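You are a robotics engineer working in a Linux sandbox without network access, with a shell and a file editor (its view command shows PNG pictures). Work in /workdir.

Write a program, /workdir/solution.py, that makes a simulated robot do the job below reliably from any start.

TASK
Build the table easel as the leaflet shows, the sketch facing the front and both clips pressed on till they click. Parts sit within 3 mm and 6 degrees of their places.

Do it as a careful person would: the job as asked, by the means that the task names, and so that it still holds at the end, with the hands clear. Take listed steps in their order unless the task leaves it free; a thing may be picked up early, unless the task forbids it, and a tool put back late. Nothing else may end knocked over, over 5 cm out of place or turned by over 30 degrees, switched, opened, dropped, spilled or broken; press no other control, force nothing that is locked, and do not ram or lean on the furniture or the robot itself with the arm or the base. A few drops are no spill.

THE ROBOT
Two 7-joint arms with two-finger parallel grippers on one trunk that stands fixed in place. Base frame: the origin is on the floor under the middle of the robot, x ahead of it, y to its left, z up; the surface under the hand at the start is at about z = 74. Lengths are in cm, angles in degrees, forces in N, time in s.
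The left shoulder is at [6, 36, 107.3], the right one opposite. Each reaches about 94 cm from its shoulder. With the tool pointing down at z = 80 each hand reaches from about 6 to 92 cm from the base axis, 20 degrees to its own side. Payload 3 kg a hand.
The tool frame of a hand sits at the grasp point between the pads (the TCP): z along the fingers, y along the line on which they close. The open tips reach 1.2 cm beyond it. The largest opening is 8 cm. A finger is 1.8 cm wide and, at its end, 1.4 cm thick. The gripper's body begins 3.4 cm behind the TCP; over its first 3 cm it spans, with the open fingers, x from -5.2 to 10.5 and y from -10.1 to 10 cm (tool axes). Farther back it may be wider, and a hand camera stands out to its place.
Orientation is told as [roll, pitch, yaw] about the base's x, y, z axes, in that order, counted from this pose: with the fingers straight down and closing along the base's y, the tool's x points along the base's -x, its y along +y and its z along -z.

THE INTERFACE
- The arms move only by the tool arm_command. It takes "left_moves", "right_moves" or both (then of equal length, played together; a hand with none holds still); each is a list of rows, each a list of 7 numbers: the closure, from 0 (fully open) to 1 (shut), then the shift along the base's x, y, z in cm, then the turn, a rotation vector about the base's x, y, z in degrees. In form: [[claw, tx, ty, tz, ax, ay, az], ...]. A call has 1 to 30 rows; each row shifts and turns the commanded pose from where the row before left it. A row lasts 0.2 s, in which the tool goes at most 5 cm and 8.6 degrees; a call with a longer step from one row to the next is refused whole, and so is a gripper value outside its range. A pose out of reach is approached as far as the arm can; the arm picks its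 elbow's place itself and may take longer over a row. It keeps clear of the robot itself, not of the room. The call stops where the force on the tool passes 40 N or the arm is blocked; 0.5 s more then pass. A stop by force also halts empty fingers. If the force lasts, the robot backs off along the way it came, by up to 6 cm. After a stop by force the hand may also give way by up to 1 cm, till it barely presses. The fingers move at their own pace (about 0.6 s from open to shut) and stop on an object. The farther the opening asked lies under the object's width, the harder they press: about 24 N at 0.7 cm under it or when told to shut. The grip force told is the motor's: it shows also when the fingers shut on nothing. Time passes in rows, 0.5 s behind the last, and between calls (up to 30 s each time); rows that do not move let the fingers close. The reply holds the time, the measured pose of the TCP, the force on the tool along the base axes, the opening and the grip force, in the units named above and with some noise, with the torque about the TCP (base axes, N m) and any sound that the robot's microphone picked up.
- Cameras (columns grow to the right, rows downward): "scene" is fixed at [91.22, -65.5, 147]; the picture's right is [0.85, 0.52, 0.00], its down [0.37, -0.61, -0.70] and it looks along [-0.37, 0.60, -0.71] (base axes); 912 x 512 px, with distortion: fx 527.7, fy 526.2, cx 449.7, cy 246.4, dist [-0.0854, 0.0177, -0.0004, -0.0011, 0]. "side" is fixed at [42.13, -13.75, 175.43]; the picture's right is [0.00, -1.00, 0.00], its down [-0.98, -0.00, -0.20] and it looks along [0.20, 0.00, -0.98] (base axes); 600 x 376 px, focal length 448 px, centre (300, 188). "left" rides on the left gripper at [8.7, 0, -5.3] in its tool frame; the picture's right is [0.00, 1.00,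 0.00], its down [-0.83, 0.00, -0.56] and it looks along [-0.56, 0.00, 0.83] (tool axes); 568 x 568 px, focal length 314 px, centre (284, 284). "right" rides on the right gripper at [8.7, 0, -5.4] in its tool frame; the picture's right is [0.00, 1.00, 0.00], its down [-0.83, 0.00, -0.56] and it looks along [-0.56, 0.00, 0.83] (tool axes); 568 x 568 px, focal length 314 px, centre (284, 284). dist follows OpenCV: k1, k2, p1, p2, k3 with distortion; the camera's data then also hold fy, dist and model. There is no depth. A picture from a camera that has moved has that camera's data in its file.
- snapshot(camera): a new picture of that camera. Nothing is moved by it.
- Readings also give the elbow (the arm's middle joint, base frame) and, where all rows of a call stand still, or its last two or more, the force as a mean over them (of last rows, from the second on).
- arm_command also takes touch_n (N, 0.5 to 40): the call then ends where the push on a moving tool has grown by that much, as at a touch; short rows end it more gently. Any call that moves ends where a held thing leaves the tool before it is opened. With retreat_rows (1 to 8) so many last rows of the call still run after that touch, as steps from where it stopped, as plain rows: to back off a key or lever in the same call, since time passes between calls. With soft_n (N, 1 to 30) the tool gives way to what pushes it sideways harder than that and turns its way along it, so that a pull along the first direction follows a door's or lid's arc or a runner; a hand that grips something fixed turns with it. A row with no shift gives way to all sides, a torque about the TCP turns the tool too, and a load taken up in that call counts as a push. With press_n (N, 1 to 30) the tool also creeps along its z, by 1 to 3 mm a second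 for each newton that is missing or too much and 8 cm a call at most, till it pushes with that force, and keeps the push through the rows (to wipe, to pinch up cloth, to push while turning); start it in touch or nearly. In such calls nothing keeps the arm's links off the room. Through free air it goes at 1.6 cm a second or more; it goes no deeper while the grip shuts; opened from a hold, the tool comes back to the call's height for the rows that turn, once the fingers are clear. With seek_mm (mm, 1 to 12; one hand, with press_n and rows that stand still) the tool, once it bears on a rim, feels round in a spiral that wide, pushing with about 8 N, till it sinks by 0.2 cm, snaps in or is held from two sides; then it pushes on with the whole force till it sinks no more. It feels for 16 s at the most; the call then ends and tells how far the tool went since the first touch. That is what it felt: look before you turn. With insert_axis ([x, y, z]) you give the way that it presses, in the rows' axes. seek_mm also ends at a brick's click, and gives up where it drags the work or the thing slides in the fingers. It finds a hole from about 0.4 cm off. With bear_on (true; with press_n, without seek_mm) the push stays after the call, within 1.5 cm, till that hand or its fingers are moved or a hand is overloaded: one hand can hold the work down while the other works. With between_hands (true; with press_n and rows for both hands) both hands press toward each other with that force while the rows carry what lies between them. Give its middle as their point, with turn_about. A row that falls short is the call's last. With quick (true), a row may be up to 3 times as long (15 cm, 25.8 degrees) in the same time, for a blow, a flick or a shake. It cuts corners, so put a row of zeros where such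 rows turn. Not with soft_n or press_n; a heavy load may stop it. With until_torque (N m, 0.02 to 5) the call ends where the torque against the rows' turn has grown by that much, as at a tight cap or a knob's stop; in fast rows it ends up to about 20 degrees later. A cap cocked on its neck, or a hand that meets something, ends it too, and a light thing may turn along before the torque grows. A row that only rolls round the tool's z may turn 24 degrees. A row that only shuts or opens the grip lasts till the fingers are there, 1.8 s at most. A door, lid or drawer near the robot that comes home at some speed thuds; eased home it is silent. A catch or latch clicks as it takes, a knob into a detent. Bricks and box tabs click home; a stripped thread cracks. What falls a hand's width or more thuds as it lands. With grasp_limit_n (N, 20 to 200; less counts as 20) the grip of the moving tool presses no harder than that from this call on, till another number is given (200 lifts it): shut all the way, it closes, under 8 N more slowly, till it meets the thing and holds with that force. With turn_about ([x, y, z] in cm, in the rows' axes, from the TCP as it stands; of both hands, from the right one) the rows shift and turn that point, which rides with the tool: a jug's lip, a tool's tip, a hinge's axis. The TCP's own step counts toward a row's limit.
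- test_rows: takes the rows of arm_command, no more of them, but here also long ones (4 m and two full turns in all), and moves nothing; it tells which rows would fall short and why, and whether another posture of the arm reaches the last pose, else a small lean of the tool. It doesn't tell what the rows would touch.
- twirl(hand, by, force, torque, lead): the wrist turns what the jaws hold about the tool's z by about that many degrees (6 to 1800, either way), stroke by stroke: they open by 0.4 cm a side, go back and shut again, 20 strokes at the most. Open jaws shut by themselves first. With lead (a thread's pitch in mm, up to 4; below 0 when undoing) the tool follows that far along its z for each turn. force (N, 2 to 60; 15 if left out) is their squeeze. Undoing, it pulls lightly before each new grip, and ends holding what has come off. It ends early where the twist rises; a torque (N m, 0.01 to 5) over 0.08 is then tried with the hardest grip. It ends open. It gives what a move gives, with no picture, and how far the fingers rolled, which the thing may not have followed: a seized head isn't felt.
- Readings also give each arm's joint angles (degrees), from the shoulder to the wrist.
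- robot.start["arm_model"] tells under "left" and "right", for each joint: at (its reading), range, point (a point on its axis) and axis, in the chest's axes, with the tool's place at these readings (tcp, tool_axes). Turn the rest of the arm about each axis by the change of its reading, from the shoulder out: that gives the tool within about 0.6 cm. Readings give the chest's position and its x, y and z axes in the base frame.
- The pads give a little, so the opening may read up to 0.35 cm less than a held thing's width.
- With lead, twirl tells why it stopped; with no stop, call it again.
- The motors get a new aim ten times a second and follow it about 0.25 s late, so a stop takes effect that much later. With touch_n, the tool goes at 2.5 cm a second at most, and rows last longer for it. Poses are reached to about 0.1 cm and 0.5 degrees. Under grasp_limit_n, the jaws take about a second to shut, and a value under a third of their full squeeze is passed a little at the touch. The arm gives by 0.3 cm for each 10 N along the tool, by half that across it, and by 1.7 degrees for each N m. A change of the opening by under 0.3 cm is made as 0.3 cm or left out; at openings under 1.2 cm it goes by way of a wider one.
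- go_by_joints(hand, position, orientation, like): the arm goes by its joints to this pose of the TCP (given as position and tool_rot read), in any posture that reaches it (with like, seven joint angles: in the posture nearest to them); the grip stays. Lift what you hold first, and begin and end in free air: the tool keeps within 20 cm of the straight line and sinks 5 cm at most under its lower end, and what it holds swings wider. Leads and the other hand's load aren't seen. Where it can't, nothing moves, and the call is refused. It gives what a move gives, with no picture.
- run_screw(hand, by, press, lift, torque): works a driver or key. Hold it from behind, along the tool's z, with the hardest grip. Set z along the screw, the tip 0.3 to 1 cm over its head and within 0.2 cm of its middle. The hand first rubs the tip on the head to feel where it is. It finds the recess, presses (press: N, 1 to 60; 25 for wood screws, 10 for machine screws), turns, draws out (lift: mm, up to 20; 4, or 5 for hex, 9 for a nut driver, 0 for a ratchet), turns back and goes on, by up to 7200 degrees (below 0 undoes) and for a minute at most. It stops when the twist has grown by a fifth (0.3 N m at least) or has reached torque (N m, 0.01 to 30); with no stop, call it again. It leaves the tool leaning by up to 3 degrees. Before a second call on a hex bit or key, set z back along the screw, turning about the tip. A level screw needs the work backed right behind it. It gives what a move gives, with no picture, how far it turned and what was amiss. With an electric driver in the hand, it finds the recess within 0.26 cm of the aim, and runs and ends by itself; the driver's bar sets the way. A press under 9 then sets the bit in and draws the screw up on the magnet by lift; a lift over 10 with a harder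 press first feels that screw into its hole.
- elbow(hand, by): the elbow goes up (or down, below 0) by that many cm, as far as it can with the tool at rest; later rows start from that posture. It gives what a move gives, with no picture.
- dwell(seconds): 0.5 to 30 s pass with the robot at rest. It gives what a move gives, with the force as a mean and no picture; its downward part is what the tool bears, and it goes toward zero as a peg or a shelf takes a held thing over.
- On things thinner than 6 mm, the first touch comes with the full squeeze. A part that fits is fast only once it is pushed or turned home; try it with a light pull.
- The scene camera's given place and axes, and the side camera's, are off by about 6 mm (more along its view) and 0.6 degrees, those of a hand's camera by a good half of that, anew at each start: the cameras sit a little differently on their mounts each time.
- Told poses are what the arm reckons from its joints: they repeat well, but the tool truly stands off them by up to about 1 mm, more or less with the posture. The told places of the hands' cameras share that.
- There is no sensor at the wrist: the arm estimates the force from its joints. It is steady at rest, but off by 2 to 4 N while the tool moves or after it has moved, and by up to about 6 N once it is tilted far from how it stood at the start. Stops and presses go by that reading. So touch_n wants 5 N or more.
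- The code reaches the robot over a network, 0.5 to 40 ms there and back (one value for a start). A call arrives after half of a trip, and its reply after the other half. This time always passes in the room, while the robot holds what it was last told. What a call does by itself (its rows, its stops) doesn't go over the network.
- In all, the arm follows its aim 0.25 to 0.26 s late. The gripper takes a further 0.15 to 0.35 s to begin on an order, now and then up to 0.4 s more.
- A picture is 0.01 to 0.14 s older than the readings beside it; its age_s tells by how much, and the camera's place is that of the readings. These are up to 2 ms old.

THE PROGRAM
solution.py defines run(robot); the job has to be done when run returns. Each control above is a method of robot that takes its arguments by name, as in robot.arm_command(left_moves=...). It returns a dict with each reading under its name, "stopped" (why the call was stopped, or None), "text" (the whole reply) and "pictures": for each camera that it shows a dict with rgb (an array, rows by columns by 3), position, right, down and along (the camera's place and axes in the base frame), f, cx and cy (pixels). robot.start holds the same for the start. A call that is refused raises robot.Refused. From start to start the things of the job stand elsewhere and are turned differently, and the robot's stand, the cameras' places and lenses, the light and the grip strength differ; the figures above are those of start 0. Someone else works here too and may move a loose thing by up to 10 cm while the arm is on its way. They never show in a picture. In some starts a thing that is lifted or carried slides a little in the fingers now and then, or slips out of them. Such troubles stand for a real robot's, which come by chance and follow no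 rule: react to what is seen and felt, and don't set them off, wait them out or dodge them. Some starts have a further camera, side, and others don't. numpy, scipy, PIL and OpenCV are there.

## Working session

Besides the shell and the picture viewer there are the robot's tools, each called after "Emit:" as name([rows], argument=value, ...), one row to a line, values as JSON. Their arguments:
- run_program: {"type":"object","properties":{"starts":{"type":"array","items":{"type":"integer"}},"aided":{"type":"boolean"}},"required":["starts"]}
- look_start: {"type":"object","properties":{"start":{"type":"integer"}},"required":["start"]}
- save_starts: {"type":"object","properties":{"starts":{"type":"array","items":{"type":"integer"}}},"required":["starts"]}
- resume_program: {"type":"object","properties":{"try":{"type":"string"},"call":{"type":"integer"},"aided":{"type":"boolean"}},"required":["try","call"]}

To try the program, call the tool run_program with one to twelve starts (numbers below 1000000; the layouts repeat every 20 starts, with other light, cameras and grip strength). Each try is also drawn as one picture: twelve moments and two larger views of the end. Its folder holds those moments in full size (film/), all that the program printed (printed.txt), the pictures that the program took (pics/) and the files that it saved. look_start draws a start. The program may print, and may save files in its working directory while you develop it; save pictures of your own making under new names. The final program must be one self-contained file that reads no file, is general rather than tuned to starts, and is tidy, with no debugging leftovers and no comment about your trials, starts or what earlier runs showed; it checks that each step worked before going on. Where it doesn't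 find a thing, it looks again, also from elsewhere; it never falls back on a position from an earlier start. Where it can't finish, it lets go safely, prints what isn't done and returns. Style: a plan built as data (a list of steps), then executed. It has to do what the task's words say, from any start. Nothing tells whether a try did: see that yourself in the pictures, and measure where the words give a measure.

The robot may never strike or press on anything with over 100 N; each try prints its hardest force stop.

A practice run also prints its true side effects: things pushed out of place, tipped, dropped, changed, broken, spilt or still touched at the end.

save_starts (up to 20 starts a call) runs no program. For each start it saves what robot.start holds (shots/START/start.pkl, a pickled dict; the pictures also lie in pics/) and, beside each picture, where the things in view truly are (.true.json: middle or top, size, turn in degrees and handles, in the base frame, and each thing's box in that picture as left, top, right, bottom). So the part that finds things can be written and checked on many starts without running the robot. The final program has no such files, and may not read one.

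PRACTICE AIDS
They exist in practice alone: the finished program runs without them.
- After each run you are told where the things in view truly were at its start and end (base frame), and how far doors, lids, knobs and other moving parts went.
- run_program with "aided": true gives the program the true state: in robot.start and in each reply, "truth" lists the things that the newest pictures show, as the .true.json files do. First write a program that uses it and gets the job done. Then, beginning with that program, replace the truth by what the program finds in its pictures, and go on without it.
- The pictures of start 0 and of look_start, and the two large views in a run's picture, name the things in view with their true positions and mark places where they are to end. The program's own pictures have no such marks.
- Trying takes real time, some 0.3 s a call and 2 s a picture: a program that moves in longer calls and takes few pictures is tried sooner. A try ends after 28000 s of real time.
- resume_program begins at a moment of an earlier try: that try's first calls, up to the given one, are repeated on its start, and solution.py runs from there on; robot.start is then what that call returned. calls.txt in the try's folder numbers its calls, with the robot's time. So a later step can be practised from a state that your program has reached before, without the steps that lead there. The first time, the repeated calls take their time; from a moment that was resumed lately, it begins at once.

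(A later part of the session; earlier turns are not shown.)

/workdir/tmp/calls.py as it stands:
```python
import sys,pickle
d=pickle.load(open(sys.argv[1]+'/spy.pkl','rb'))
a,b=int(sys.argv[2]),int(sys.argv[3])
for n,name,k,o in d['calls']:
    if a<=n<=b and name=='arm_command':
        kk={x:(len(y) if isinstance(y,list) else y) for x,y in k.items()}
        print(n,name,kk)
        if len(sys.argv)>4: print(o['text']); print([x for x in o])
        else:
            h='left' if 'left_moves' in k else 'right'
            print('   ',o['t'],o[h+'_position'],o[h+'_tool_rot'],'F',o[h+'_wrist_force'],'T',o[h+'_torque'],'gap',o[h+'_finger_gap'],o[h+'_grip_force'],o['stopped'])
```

```bash
cd /workdir; python3 tmp/calls.py runs/053_start155 1040 1048 | cut -c1-250; python3 - <<'E'
import pickle,numpy as np
d=pickle.load(open('runs/053_start155/spy.pkl','rb'))
C={c[0]:c for c in d['calls']}
r=np.array(C[1046][2]['right_moves']); p=np.array(C[1044][3]['right_position'])+np.cumsum(r[:,1:4],0); print(np.c_[p,r[:,4:]].round(1)); print(C[1046][3]['text'])
E
python3 tmp/q10.py
```

```text
1041 arm_command {'right_moves': 2}
    1532.5 [64.86, -33.88, 78.58] [-0.6, -0.1, -85.4] F [0.4, 2.0, -0.1] T [-0.19, 0.01, -0.12] gap 2.86 0.0 None
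1042 arm_command {'right_moves': 1}
    1533.5 [64.86, -33.88, 78.59] [-0.6, -0.1, -85.4] F [0.4, 2.1, 0.0] T [-0.21, 0.02, -0.11] gap 1.25 34.7 None
1043 arm_command {'right_moves': 4}
    1534.8 [64.83, -33.88, 80.47] [-0.6, -0.1, -85.4] F [-0.1, 1.4, -2.1] T [-0.11, -0.05, -0.1] gap 1.25 35.0 None
1044 arm_command {'right_moves': 1}
    1535.6 [64.9, -33.86, 81.93] [-0.7, -0.2, -85.4] F [1.0, 1.5, -2.5] T [-0.22, 0.1, 0.06] gap 1.25 34.6 None
1046 arm_command {'right_moves': 28}
    1538.9 [64.74, -22.49, 96.45] [-1.1, -7.9, -12.8] F [-0.3, 0.5, -0.6] T [-0.08, 0.05, 0.12] gap 0.0 27.3 stopped in row 13 (right hand): the held thing left the tool; the commanded pose is now the measured one
1047 arm_command {'left_moves': 2}
    1539.8 [35.99, 55.97, 113.02] [-0.2, -0.2, -0.2] F [-0.6, -1.6, 0.0] T [-0.07, 0.01, -0.01] gap 7.98 0.0 None
1048 arm_command {'right_moves': 2}
    1540.7 [64.73, -22.49, 96.47] [-1.1, -7.9, -12.8] F [0.2, 1.0, -0.6] T [-0.17, 0.08, 0.14] gap 0.0 27.0 None
[[ 6.490e+01 -3.380e+01  8.530e+01 -1.000e-01  1.000e-01 -0.000e+00]
 [ 6.490e+01 -3.380e+01  8.870e+01 -0.000e+00 -0.000e+00 -0.000e+00]
 [ 6.490e+01 -3.380e+01  9.220e+01 -0.000e+00 -0.000e+00 -0.000e+00]
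 [ 6.500e+01 -3.270e+01  9.410e+01 -4.000e-01 -7.000e-01  7.500e+00]
 [ 6.510e+01 -3.150e+01  9.440e+01 -5.000e-01 -7.000e-01  7.500e+00]
 [ 6.510e+01 -3.040e+01  9.470e+01 -5.000e-01 -6.000e-01  7.500e+00]
 [ 6.520e+01 -2.920e+01  9.490e+01 -6.000e-01 -6.000e-01  7.500e+00]
 [ 6.520e+01 -2.800e+01  9.520e+01 -6.000e-01 -6.000e-01  7.500e+00]
 [ 6.510e+01 -2.680e+01  9.550e+01 -7.000e-01 -6.000e-01  7.500e+00]
 [ 6.510e+01 -2.560e+01  9.570e+01 -8.000e-01 -6.000e-01  7.500e+00]
 [ 6.500e+01 -2.440e+01  9.600e+01 -8.000e-01 -5.000e-01  7.500e+00]
 [ 6.490e+01 -2.320e+01  9.630e+01 -9.000e-01 -5.000e-01  7.500e+00]
 [ 6.470e+01 -2.200e+01  9.660e+01 -1.000e+00 -5.000e-01  7.500e+00]
 [ 6.460e+01 -2.080e+01  9.690e+01 -1.000e+00 -5.000e-01  7.500e+00]
 [ 6.440e+01 -1.960e+01  9.710e+01 -1.100e+00 -5.000e-01  7.500e+00]
 [ 6.410e+01 -1.830e+01  9.740e+01 -1.200e+00 -6.000e-01  7.500e+00]
 [ 6.390e+01 -1.710e+01  9.770e+01 -1.200e+00 -6.000e-01  7.500e+00]
 [ 6.360e+01 -1.590e+01  9.800e+01 -1.300e+00 -6.000e-01  7.500e+00]
 [ 6.330e+01 -1.460e+01  9.830e+01 -1.400e+00 -6.000e-01  7.400e+00]
 [ 6.290e+01 -1.340e+01  9.860e+01 -1.400e+00 -6.000e-01  7.400e+00]
 [ 6.250e+01 -1.220e+01  9.890e+01 -1.500e+00 -7.000e-01  7.400e+00]
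 [ 6.210e+01 -1.100e+01  9.920e+01 -1.600e+00 -7.000e-01  7.400e+00]
 [ 6.170e+01 -9.700e+00  9.950e+01 -1.600e+00 -8.000e-01  7.400e+00]
 [ 6.120e+01 -8.500e+00  9.980e+01 -1.700e+00 -8.000e-01  7.400e+00]
 [ 6.070e+01 -7.300e+00  1.001e+02 -1.800e+00 -8.000e-01  7.300e+00]
 [ 6.010e+01 -6.100e+00  1.004e+02 -1.800e+00 -9.000e-01  7.300e+00]
 [ 5.950e+01 -4.900e+00  1.007e+02 -1.900e+00 -1.000e+00  7.300e+00]
 [ 5.950e+01 -4.900e+00  1.007e+02  0.000e+00  0.000e+00 -0.000e+00]]
t: 1538.9
left_position: [35.98, 55.98, 113.02]
left_tool_rot: [-0.2, -0.2, -0.2]
left_wrist_force: [-0.8, -1.7, 0.2]
left_torque: [-0.1, -0.03, -0.03]
left_finger_gap: 7.98
left_grip_force: 0.1
left_joint angles: [-21.4, -36.6, -10.3, 143.9, -6.2, 72.3, -28.1]
left_elbow: [-6.0, 32.89, 137.5]
right_position: [64.74, -22.49, 96.45]
right_tool_rot: [-1.1, -7.9, -12.8]
right_wrist_force: [-0.3, 0.5, -0.6]
right_torque: [-0.08, 0.05, 0.12]
right_finger_gap: 0.0
right_grip_force: 27.3
right_joint angles: [3.6, 13.8, 10.4, 119.2, -10.6, 41.1, 34.1]
right_elbow: [21.3, -33.49, 136.1]
right joints allow a turn about the tool's z of: [90.0, -270.0]
chest position: [-0.01, -0.0, 107.31]
chest axes: [[1.0, 0.0, 0.0], [0.0, 1.0, 0.0], [0.0, 0.0, 1.0]]
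heard: thud
stopped in row 13 (right hand): the held thing left the tool; the commanded pose is now the measured one
027/5 top rail right     [34 24 87] inl 10 dt 4 dn 3 row 4 / 11 F 44.4  Not done: top rail, ledge, bo
028/12 right side left    [ 61   8 106] inl 26 dt 5 dn 3 row 10 / 17 F 29.2  Not done: right side, low rai
028/6 right side left    [ 59  18 106] inl 24 dt 5 dn 3 row 11 / 19 F 43.7  Not done: right side, low rai
034/25 low rail put       [60  9 79] inl 35 dt 2 dn 1 row 4 / 4 F 40  Not done: ledge, board, left 
037/46 low rail put       [56 23 96] inl 21 dt 6 dn 4 row 18 / 30 F 25.2  Not done: low rail, top rail,
037/52 ledge put in       [ 54 -14  88] inl 19 dt 4 dn 4 row 5 / 12 F 31.1  Not done: cup.
037/52 left clip put      [ 66 -19  81] inl 31 dt 1 dn 1 row 4 / 4 F 31.4  Not done: cup.
037/52 cup set down       [ 73   6 103] inl 38 dt 4 dn 4 row 6 / 25 F 30.5  Not done: cup.
037/53 top rail put       [42  9 93] inl 12 dt 4 dn 4 row 8 / 15 F 44.9  The easel is built.
037/54 low rail put       [46 20 82] inl 16 dt 2 dn 4 row 1 / 15 F 25.8  The easel is built.
037/54 cup put in         [ 72 -34  99] inl 43 dt 7 dn 4 row 13 / 30 F 25.5  The easel is built.
038/58 cup put in         [49 -8 87] inl 14 dt 10 dn 4 row 19 / 23 F 35  The easel is built.
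038/59 ledge put in       [ 30 -24  91] inl 6 dt 4 dn 4 row 4 / 30 F 30  The easel is built.
038/63 left clip set      [ 54 -35 104] inl 9 dt 46 dn 30 row 13 / 30 F 40.5  Not done: right clip, cup.
038/66 cup put in         [70 20 93] inl 35 dt 5 dn 4 row 5 / 30 F 28.6  The easel is built.
038/67 low rail put       [28 25 93] inl 3 dt 4 dn 4 row 4 / 15 F 43  The easel is built.
042/69 left side put      [51  5 93] inl 21 dt 4 dn 4 row 7 / 9 F 42.2  The easel is built.
042/72 top rail put       [57 31 92] inl 23 dt 4 dn 4 row 4 / 13 F 26  The easel is built.
042/73 right clip put     [ 53 -29  99] inl 24 dt 4 dn 4 row 10 / 26 F 25  The easel is built.
042/76 board put in       [ 66 -20 104] inl 36 dt 4 dn 4 row 4 / 16 F 35.7  Not done: board, left clip, r
047/86 top rail put       [40 30 93] inl 5 dt 4 dn 4 row 5 / 12 F 33.1  The easel is built.
047/90 low rail put       [32 20 92] inl 7 dt 4 dn 4 row 5 / 11 F 39.3  Not done: ledge, board, left 
047/90 ledge put in       [22  3 91] inl -3 dt 4 dn 4 row 4 / 30 F 38.6  Not done: ledge, board, left 
047/91 low rail put       [50 23 80] inl 5 dt 2 dn 4 row 1 / 13 F 24.3  The easel is built.
047/91 ledge put in       [77 15 94] inl 32 dt 4 dn 4 row 4 / 30 F 24.1  The easel is built.
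047/93 left side put      [60  9 95] inl 30 dt 4 dn 4 row 4 / 30 F 26.9  The easel is built.
047/93 left side put      [ 50 -17  94] inl 20 dt 8 dn 4 row 29 / 29 F 26.9  The easel is built.
048/96 left side put      [53 20 93] inl 24 dt 4 dn 4 row 6 / 7 F 28.8  The easel is built.
049/100 board put in       [ 73 -37  91] inl 33 dt 2 dn 2 row 1 / 1 F 25  The easel is built.
050/157 cup put in         [ 48  -1 106] inl 9 dt 4 dn 4 row 7 / 24 F 42.5  Not done: cup.
051/155 left side put      [62 -5 94] inl 22 dt 9 dn 4 row 28 / 28 F 35.1  Not done: right side, low rai
135
```

```bash
cd /workdir; ls; wc -l src/*.py; grep -n "def relocate" -A60 src/i_bench.py
```

```text
dev
pics
runs
shots
solution.py
src
start0
tmp
   191 src/a_geometry.py
    63 src/b_parts.py
   135 src/c_view.py
   288 src/d_fit.py
   236 src/e_find.py
   185 src/f_arm.py
   167 src/g_room.py
   414 src/h_grips.py
   350 src/i_bench.py
   498 src/j_work.py
    56 src/k_plan.py
  2583 total
262:    def relocate(self, thing, view, freedom=at_rest, wary=False):
263-        """Corrects a part's pose from a close picture; tells whether it is still there.
264-
265-        Few edges show in a hand's shadow. Unless wary, these will do if they lie just where they were expected.
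266-        """
267-        fit = Fit([view], {thing: freedom(thing, 0.5, 3)}, self.things)
268-        share, count = fit.search(pixels_for(1.5, thing, [view])).refine().support(wary)[thing]
269-        note("relocate", thing.kind.name, fit.colouring(thing), share, count, fit.twists()[:3], np.degrees(fit.twists()[3:]))
270-        share *= count / (count + 4)
271-        there = share > (0.55 if wary else 0.42) and fit.colouring(thing) > 0.3
272-        there |= share > 0.22 and not wary and apart(thing.kind, fit.result(thing), thing.pose) < 0.35
273-        if there:
274-            fit.commit()
275-        return there
276-
277-    def refit(self, thing, views, slight, *large):
278-        """Adjusts a part's pose slightly, or by much if that explains the pictures clearly better.
279-
280-        Gives the share of its edges that the pictures then confirm.
281-        """
282-        best = Fit(views, {thing: slight}, self.things).refine()
283-        share, count = best.support(inner=0.3)[thing]
284-        for unknown in large:
285-            fit = Fit(views, {thing: unknown}, self.things).search(36).refine()
286-            support = fit.support(inner=0.3)[thing]
287-            if support[0] > share + 0.04 + 2 / (count + 1) and unknown.plausible():
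288-                note("refit", thing.kind.name, share, support, fit.twists()[:3], np.degrees(fit.twists()[3:]))
289-                best, (share, count) = fit, support
290-            if share > 0.82:
291-                break
292-        best.commit()
293-        return share
294-
295-    def measure_easel(self, views, held=None, roughly=False):
296-        """Corrects the poses of the base, the parts on it and a part in a hand; tells whether the easel is there.
297-
298-        All pictures but the first may be a little out, as the two arms don't reckon quite alike.
299-        """
300-        base, riders = self.base, dict.fromkeys(self.seated.values(), self.base)
301-        if roughly:
302-            Fit(views, {base: at_rest(base, 0.5, 1.6)}, self.things, riders).search(20).commit()
303-        unknowns = {self.seated[step.name]: in_seat(self.seated[step.name], base.pose @ step.seat)
304-                    for step in PLAN if step.name in self.seated}
305-        unknowns.update({view: Unknown(view.hand.mount, 0.08, 0.12) for view in views[1:]})
306-        unknowns.update({base: at_rest(base, 0.12, 0.4)} | ({held: in_fingers(held, 0.1, 1)} if held else {}))
307-        fit = Fit(views, unknowns, self.things, riders).refine(((9, 3.5), (5, 2), (4, 1.2)))
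308-        support = fit.support(wary=False)
309-        note("measure", *(f"{t.kind.name[:2]} {support[t][0]:.2f}/{support[t][1]}" for t in support),
310-             *(unknowns[v].twist[:3] for v in views[1:2]))
311-        shares, counts = np.transpose([support[thing] for thing in support if thing is not held])
312-        fit.commit()
313-        return shares @ counts > CONFIRMED * counts.sum()
314-
315-    def bearings(self, step):
316-        """The points at which a part touches others in its seat: as planned, and as those parts truly stand."""
317-        points, planned, actual = apply(self.base.pose @ step.seat, step.kind.outline), [], []
318-        earlier = itertools.takewhile(lambda other: other is not step, PLAN)
319-        bearers = [(self.base.pose @ done.seat, self.seated[done.name]) for done in earlier if done.name in self.seated]
320-        for place, bearer in [(self.base.pose, self.base), *bearers]:
321-            planned.append(points[bearer.kind.solid.distance(apply(inverse(place), points)) < 0.3])
322-            stands = bearer.pose @ nearest_twin(bearer.kind, bearer.pose, place)
```

```bash
cd /workdir; cat src/a_geometry.py src/b_parts.py src/c_view.py
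```

```text
"""Builds the table easel: sides, rails, ledge, board, clips and cup, in the leaflet's order.

The hand cameras find the parts by colour, then fit the edges of their models. Every part is
measured again in the fingers, against its seat, before it is put in, and checked afterwards.
Lengths are in cm and poses are 4 x 4 matrices.
"""
import contextlib
import functools
import itertools
from collections import Counter, namedtuple

import cv2
import numpy as np
from scipy import ndimage
from scipy.spatial import cKDTree
from scipy.spatial.distance import cdist
from scipy.spatial.transform import Rotation

# ---------------------------------------------------------------------------- poses

X, Y, Z = np.eye(3)
TOOL_DOWN = np.diag([-1.0, 1.0, -1.0])


def pose(position=(0, 0, 0), axes=np.eye(3)):
    result = np.eye(4)
    result[:3, :3], result[:3, 3] = axes, position
    return result


def turn(axis, degrees):
    return Rotation.from_rotvec(np.radians(degrees) * np.asarray(axis, float)).as_matrix()


def inverse(frame):
    return pose(-frame[:3, :3].T @ frame[:3, 3], frame[:3, :3].T)


def apply(frame, points):
    return np.asarray(points, float) @ frame[:3, :3].T + frame[:3, 3]


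def shifted(frame, shift):
    return pose(frame[:3, 3] + shift, frame[:3, :3])


def from_twist(twist):
    """Pose from a shift and a rotation vector in radians."""
    return pose(twist[:3], Rotation.from_rotvec(twist[3:]).as_matrix())


def to_twist(frame):
    return np.r_[frame[:3, 3], Rotation.from_matrix(frame[:3, :3]).as_rotvec()]


def rigid(frame):
    """The same pose, rid of the rounding errors that repeated products pile up."""
    return from_twist(to_twist(frame))


def difference(a, b):
    """Distance in cm and angle in degrees between two poses."""
    twist = to_twist(inverse(a) @ b)
    return np.linalg.norm(twist[:3]), np.degrees(np.linalg.norm(twist[3:]))


def unit(vector):
    return vector / np.maximum(np.linalg.norm(vector, axis=-1, keepdims=True), 1e-9)


# ---------------------------------------------------------------------------- solids

BLOCK_EDGES = [(i, i | bit) for bit in (1, 2, 4) for i in range(8) if not i & bit]
BLOCK_FACES = [[i for i in range(8) if bool(i & bit) == far] for bit in (4, 2, 1) for far in (False, True)]


def block(x, y, z):
    """The eight corners of a box with the given ranges."""
    return np.array(list(itertools.product(x, y, z)), float)


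def taper(x, y, z, top_x=None, top_y=None):
    """A block whose second z face has other ranges than its first."""
    corners = block(x, y, z)
    corners[1::2] = block(top_x or x, top_y or y, z)[1::2]
    return corners


def carved(x, y, height, pockets):
    """Blocks of a slab with pockets, each given as (x range, y range, height of its floor)."""
    blocks = []
    cuts = sorted({*x, *(v for pocket in pockets for v in pocket[0])})
    for strip in zip(cuts, cuts[1:]):
        start = y[0]
        for _, span, floor in sorted((p for p in pockets if p[0][0] < np.mean(strip) < p[0][1]),
                                     key=lambda p: p[1]):
            blocks += [block(strip, (start, span[0]), (0, height)), block(strip, span, (0, floor))]
            start = span[1]
        blocks.append(block(strip, (start, y[1]), (0, height)))
    return [b for b in blocks if np.ptp(b, axis=0).min() > 1e-6]


def around(middle, width):
    return middle - width / 2, middle + width / 2


class Solid:
    """A union of convex blocks."""

    def __init__(self, blocks):
        self.blocks = np.array(blocks)
        faces = self.blocks[:, BLOCK_FACES]
        normals = unit(np.cross(faces[:, :, 3] - faces[:, :, 0], faces[:, :, 2] - faces[:, :, 1]))
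        outward = faces.mean(2) - self.blocks.mean(1)[:, None]
        self.normals = normals * np.sign((normals * outward).sum(-1, keepdims=True))
        self.offsets = (self.normals * faces.mean(2)).sum(-1)
        self.corners = self.blocks.reshape(-1, 3)
        self.low, self.high = self.corners.min(0), self.corners.max(0)
        self.box, self.middle = block(*zip(self.low, self.high)), (self.low + self.high) / 2
        self.radius = np.linalg.norm(self.high - self.low) / 2

    def distance(self, points):
        """A lower bound of each point's distance from the solid, negative inside."""
        beyond = np.asarray(points) @ self.normals.reshape(-1, 3).T - self.offsets.ravel()
        return beyond.reshape(*beyond.shape[:-1], *self.offsets.shape).max(-1).min(-1)

    def hit(self, origin, rays):
        """Where each ray first enters the solid, in lengths of that ray."""
        slope = rays @ self.normals.reshape(-1, 3).T
        slope[np.abs(slope) < 1e-9] = 1e-9
        at = (self.offsets.ravel() - self.normals.reshape(-1, 3) @ origin) / slope
        enter = np.where(slope < 0, at, -np.inf).reshape(len(rays), -1, 6).max(-1)
        leave = np.where(slope > 0, at, np.inf).reshape(len(rays), -1, 6).min(-1)
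        return np.where((leave - enter > 5e-4) & (enter > 0), enter, np.inf).min(-1)

    def skin(self, spacing):
        """Points on the outer surface and their normals."""
        points, normals = [], []
        for corners, face_normals in zip(self.blocks, self.normals):
            for face, normal in zip(BLOCK_FACES, face_normals):
                a, b, c, d = corners[face]
                u, v = ((np.arange(n) + 0.5) / n for n in
                        np.ceil(np.linalg.norm([b - a, c - a], axis=1) / spacing))
                u, v = (w.reshape(-1, 1) for w in np.meshgrid(u, v))
                grid = (a * (1 - u) + b * u) * (1 - v) + (c * (1 - u) + d * u) * v
                grid = grid[self.distance(grid + 0.01 * normal) > 0]
                points.append(grid)
                normals.append(np.tile(normal, (len(grid), 1)))
        return np.vstack(points), np.vstack(normals)

    def creases(self):
        """The straight edges of the surface, as pairs of ends, and the way in which each one juts out."""
        angles = (np.arange(16) + 0.5) * np.pi / 8
        lines = {}
        for corners in self.blocks:
            for i, j in BLOCK_EDGES:
                way = unit(corners[j] - corners[i])
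                length = np.linalg.norm(corners[j] - corners[i])
                cuts = np.unique(np.clip((self.corners - corners[i]) @ way, 0, length).round(5))
                u = unit(np.cross(way, np.eye(3)[np.abs(way).argmin()]))
                ring = 0.01 * (np.outer(np.cos(angles), u) + np.outer(np.sin(angles), np.cross(way, u)))
                for a, b in zip(cuts, cuts[1:]):
                    inside = self.distance(corners[i] + way * (a + b) / 2 + ring) < 0
                    if inside.sum() not in (0, 7, 8, 9, 16):
                        at, jut = corners[i] @ way, -unit(ring[inside].sum(0)) * (inside.sum() < 8)
                        key = tuple(np.r_[way, corners[i] - at * way, jut].round(4) + 0.0)
                        lines.setdefault(key, []).append([at + a, at + b])
        edges, juts = [], []
        for key, spans in lines.items():
            merged = []
            for a, b in sorted(spans):
                if merged and a <= merged[-1][1] + 1e-3:
                    merged[-1][1] = max(merged[-1][1], b)
                else:
                    merged.append([a, b])
            edges += [np.array(key[3:6]) + np.outer(span, key[:3]) for span in merged]
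            juts += [key[6:]] * len(merged)
        return np.array(edges), np.array(juts)

    def outline(self, spacing):
        """Points along all edges and over the faces, for clearance tests."""
        edges = [np.linspace(a, b, int(np.linalg.norm(b - a) / spacing) + 2) for a, b in self.creases()[0]]
        return np.vstack(edges + [self.skin(2 * spacing)[0]])


def flipped(blocks, height):
    return [b[[1, 0, 3, 2, 5, 4, 7, 6]] * (1, 1, -1) + (0, 0, height) for b in blocks]


def mirrored(blocks):
    return blocks + [b[[2, 3, 0, 1, 6, 7, 4, 5]] * (1, -1, 1) for b in blocks]


# ---------------------------------------------------------------------------- the kit

class Kind:
    """A sort of part. Its origin is under its middle; x runs to the easel's right, y to its back."""

    def __init__(self, name, colour, blocks, symmetry=1, sheet=None, rounding=0.04):
        self.name, self.colour, self.solid, self.rounding = name, colour, Solid(blocks), rounding
        self.edges, self.juts = self.solid.creases()
        self.skin, self.skin_normals = self.solid.skin(0.5)
        self.papered = np.zeros(len(self.skin), bool)
        if sheet is not None:
            self.edges = np.vstack([self.edges, sheet[[(0, 1), (1, 5), (5, 4), (4, 0)]]])
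            self.juts = np.vstack([self.juts, np.zeros((4, 3))])
            self.papered = Solid([sheet]).distance(self.skin) < 0
        self.outline = self.solid.outline(0.5)
        self.twins = [pose(axes=turn(Z, 360 * i / symmetry)) for i in range(symmetry)]

    def inset(self, edges, normals):
        """How far from the sharp edges the rounded ones appear, along these normals to the lines of sight."""
        jut = np.sqrt(2) * (self.juts[edges] * normals).sum(1)
        return self.rounding * np.where(np.abs(jut) > 1, np.sign(jut) - jut, -0.3 * jut)


THICK = around(0, 0.9)
BASE = Kind("base", "red wood", carved(around(0, 24), around(0, 15), 2.0, [
    (around(-8.5, 1.0), around(0, 12.1), 0.8),
    (around(3.5, 1.0), around(0, 12.1), 0.8),
    (around(9.2, 3.7), around(3.0, 3.7), 0.8)]), rounding=0.1)
SIDE = Kind("side", "pale wood", [
    block(THICK, (-6, -5.5), (0, 4.3)),
    block(THICK, (-5.5, 3.6), (0, 3.6)),
    taper(THICK, (-2.35, 3.6), (3.6, 13.6), top_y=(0.4, 3.6)),
    taper(THICK, (0.4, 1.7), (13.6, 15), top_y=(0.785, 1.7)),
    block(THICK, (2.7, 3.6), (13.6, 15)),
    block(THICK, (3.6, 4.3), (0, 4.6)),
    block(THICK, (4.3, 5.3), (0, 3.2)),
    block(THICK, (5.3, 6), (0, 4.6))])
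RAIL = Kind("rail", "pale wood", flipped(carved(around(0, 16), THICK, 2.8, [
    (around(x, 1.02), THICK, 1.4) for x in (-6, 6)]), 2.8), symmetry=2)
LEDGE = Kind("ledge", "red wood", flipped(carved(around(0, 19), around(0, 2.9), 1.6, [
    (around(x, 1.06), around(0, 2.9), 1.0) for x in (-6, 6)]), 1.6)
    + [b + (0, 0, 1.6) for b in carved(around(0, 19), (-1.45, 0.55), 0.7, [
        (around(0, 18.05), (-1.1, 0.2), 0.0)])])
BOARD = Kind("board", "brown wood", carved(around(0, 19), around(0, 0.6), 15.5, [
    (around(x, 3.2), around(0, 0.6), 15.0) for x in (-5.5, 5.5)]),
    sheet=block(around(0, 17.1), (-0.33, -0.29), (1.5, 14.45)), rounding=0.02)
CLIP = Kind("clip", "red", flipped(carved(around(0, 3), around(0, 1.3), 2.6, [
    (around(0, 3), around(0, 0.7), 1.2)]), 2.6), symmetry=2, rounding=0.12)
CUP = Kind("cup", "blue", carved(around(0, 3.6), around(0, 3.6), 6.0, [
    (around(0, 3.1), around(0, 3.1), 0.3)]), symmetry=4)
RACK = Kind("rack", "dark wood", carved(around(0, 17), around(0, 25), 1.8, [
    *((around(x, 1.04), around(5, 12.2), 0.6) for x in (-4, 4)),
    *((around(0, 16.2), around(y, 1.04), 0.8) for y in (-5, -10))]))
HOLDER = Kind("holder", "dark wood", carved(around(0, 20), around(0, 12), 2.0, [
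    (around(0, 19.2), around(4, 0.74), 0.5)]) + [block(around(0, 14), around(-3.2, 0.6), (2, 4))])

# What the stands are made to hold, and where.
STORED = {
    RACK: [(SIDE, pose((x, 5, 0.6))) for x in (-4, 4)] + [(RAIL, pose((0, y, 0.8))) for y in (-5, -10)],
    HOLDER: [(BOARD, pose((0, 4, 0.5)))] + [(CLIP, pose((x, -3.2, 2.6))) for x in (-4, 4)],
}


# ---------------------------------------------------------------------------- things and pictures

TABLE = 74.0
# Shades of each material: logarithms of red to green, blue to green and brightness, against the table's.
SHADES = {
    "table": [(0, 0, 0), (0, 0, -0.6), (0.04, 0.02, 0.25)],
    "paper": [(0.18, 0.05, 0.7), (0.18, 0.03, 0.2), (0.17, 0.03, -0.5), (0.14, 0, -1.3)],
    "red wood": [(0.55, -0.15, -0.2), (0.48, -0.06, -0.1), (0.4, 0.02, 0.1), (0.32, 0.08, 0.35),
                 (0.55, -0.2, -1.0), (0.68, -0.2, -1.2), (0.45, -0.2, -1.3)],
    "pale wood": [(0.34, -0.18, 0.3), (0.36, -0.25, -0.1), (0.38, -0.33, -0.4), (0.36, -0.35, -0.9)],
    "brown wood": [(0.39, -0.12, 0), (0.4, -0.24, -0.6), (0.31, -0.09, -0.45), (0.39, -0.29, -0.95)],
    "dark wood": [(0.34, -0.05, -0.2), (0.35, -0.1, -0.6), (0.35, -0.2, -0.9), (0.33, -0.18, -1.3)],
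    "red": [(0.62, 0.12, 0.3), (0.78, 0.08, 0.1), (0.93, 0.03, -0.1), (1.08, 0, -0.2), (1.25, -0.05, -0.3),
            (0.9, -0.15, -0.9), (1.08, -0.18, -1.0), (1.27, -0.2, -1.0)],
    "blue": [(-0.03, 0.27, -0.1), (-0.15, 0.38, -0.4), (-0.33, 0.47, -0.7), (-0.28, 0.32, -1.1), (-0.2, 0.17, -1.6)],
}
SHADE_SPREAD = np.float32([0.06, 0.06, 0.35])


class Thing:
    """One part and where it is believed to be: on its own, or in a hand."""

    def __init__(self, kind, frame):
        self.kind, self.frame, self.hand, self.grip = kind, frame, None, None
        self.setbacks = []

    @property
    def pose(self):
        return self.hand.tool @ self.frame if self.hand else self.frame

    def middle(self):
        return apply(self.pose, self.kind.solid.middle)

    def pass_to(self, hand):
        self.frame, self.hand = inverse(hand.tool) @ self.pose if hand else self.pose, hand


GRIPPER = Solid([
    taper((-3.2, 3.2), (-10.3, 10.3), (-11, -3.4), top_x=(-2.1, 2.1)),
    block((-5.3, -2), (-1.6, 1.6), (-8.3, -4.5)),
    block((7.3, 11.2), (-1.4, 1.4), (-8.4, -4.4)),
    taper((2, 5), (-0.6, 0.6), (-10.2, -6.6), top_x=(7, 9)),
    block((-4.5, 4.5), (-4.5, 4.5), (-22, -11)),
    block((-3.2, 3.2), (-8.6, 8.6), (-16, -11))])
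PALM = Solid([block((-2.2, 2.4), (-11, 11), (-6, -3.2))])


@functools.cache
def fingers(gap, margin=0.0):
    y, m = gap / 2, margin
    return Solid(mirrored([block((-0.9 - m, 0.9 + m), (y - m, y + 1.4 + m), (-1.0 - m, 1.2 + m)),
                           taper((-1.05 - m, 1.05 + m), (y + 1.0 - m, y + 2.6 + m), (-3.6, -1.0),
                                 top_x=(-0.9 - m, 0.9 + m), top_y=(y + 0.6 - m, y + 1.5 + m))]))


def camera_pose(picture):
    axes = np.c_[picture["right"], picture["down"], picture["along"]]
    return pose(picture["position"], Rotation.from_matrix(axes).as_matrix())


class View:
    """A picture from a hand's camera."""

    def __init__(self, picture, hand):
        self.hand, self.f = hand, picture["f"]
        self.centre = np.array([picture["cx"], picture["cy"]]) - 0.5
        self.rgb = np.ascontiguousarray(picture["rgb"], np.uint8)
        self.tool = pose(hand.tool[:3, 3], (camera_pose(picture) @ inverse(hand.told_mount))[:3, :3])
        self.partner_tool = hand.partner.tool
        self.fingers, self.partner_fingers = (fingers(round(each.gap, 1), 0.12) for each in (hand, hand.partner))
        self.likenesses = None

    def camera(self):
        return self.tool @ self.hand.mount

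    def project(self, points):
        return self.centre + self.f * points[..., :2] / np.maximum(points[..., 2:], 0.5)

    def rays(self, pixels):
        return np.concatenate([(pixels - self.centre) / self.f, np.ones_like(pixels[..., :1])], axis=-1)

    def contains(self, pixels, border=5):
        return ((pixels > border) & (pixels < np.array(self.rgb.shape[1::-1]) - 1 - border)).all(-1)

    def shades(self):
        logs = np.log(cv2.GaussianBlur(np.float32(self.rgb), (0, 0), 0.8) + 8)
        return logs @ np.float32([[1, 0, 1 / 3], [-1, -1, 1 / 3], [0, 1, 1 / 3]])

    def likeness(self, colour, pixels):
        """How much the picture looks like this material at these places, from 0 to 1."""
        if self.likenesses is None:
            shades = (self.shades() - np.float32(self.hand.table_shade)).reshape(-1, 3) / SHADE_SPREAD
            square, odds = (shades * shades) @ np.ones(3, np.float32), {}
            for name, typical in SHADES.items():
                nearest = np.min([t @ t - shades @ (2 * t) for t in np.float32(typical) / SHADE_SPREAD], axis=0)
                odds[name] = (1 + (square + nearest).reshape(self.rgb.shape[:2]) / 5) ** -4
            best = np.max(list(odds.values()), axis=0) + 1e-3
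            self.likenesses = {name: np.uint8(255 * value / best + 0.5) for name, value in odds.items()}
        return sample(self.likenesses[colour], pixels) / 255

    def edges_near(self, pixels, normals, reach, colour, inside):
        """The offsets and strengths of the strongest edges on the line across each point."""
        steps = np.arange(-reach - 3, reach + 4)
        lines = pixels[:, None] + steps[:, None] * normals[:, None]
        along = (normals @ [[0, 1], [-1, 0]])[:, None]
        profile = sum(sample(self.rgb, lines + k * along) for k in (-1.5, 0, 1.5)) / 3
        slope = np.linalg.norm(profile[:, 3:-1] - profile[:, 1:-3], axis=-1)
        before, here, after = slope[:, :-2], slope[:, 1:-1], slope[:, 2:]
        peak = (here >= before) & (here > after) & self.contains(lines[:, 3:-3], 1)
        offsets = steps[3:-3] + 0.5 * (before - after) / np.minimum(before - 2 * here + after, -1e-3) * peak
        contrast = (here / (8 + 0.08 * np.linalg.norm(profile[:, 3:-3], axis=-1))) ** 2
        like = self.likeness(colour, lines)
        strengths = peak * contrast / (1 + contrast)
        for side, within in zip((like[:, :-6] + like[:, 1:-5], like[:, 5:-1] + like[:, 6:]), inside):
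            strengths = strengths * np.where(within[:, None], 0.3 + 0.35 * side, 1 - 0.15 * side)
        best = np.argsort(-strengths, axis=1)[:, :3 + reach // 4]
        return np.take_along_axis(offsets, best, 1), np.take_along_axis(strengths, best, 1)


def sample(image, pixels):
    """The image's values at a two-dimensional array of pixel places."""
    return np.float32(cv2.remap(image, np.float32(pixels), None, cv2.INTER_LINEAR))


def first_hit(solids, rays):
    """Where rays from the camera first meet one of these solids, each given with its pose in the camera."""
    first, ways = np.full(len(rays), np.inf), unit(rays)
    for solid, frame in solids:
        centre = apply(frame, solid.middle)
        near = centre @ centre - (ways @ centre) ** 2 < solid.radius ** 2
        if near.any():
            first[near] = np.minimum(first[near], solid.hit(inverse(frame)[:3, 3], rays[near] @ frame[:3, :3]))
    return first
```

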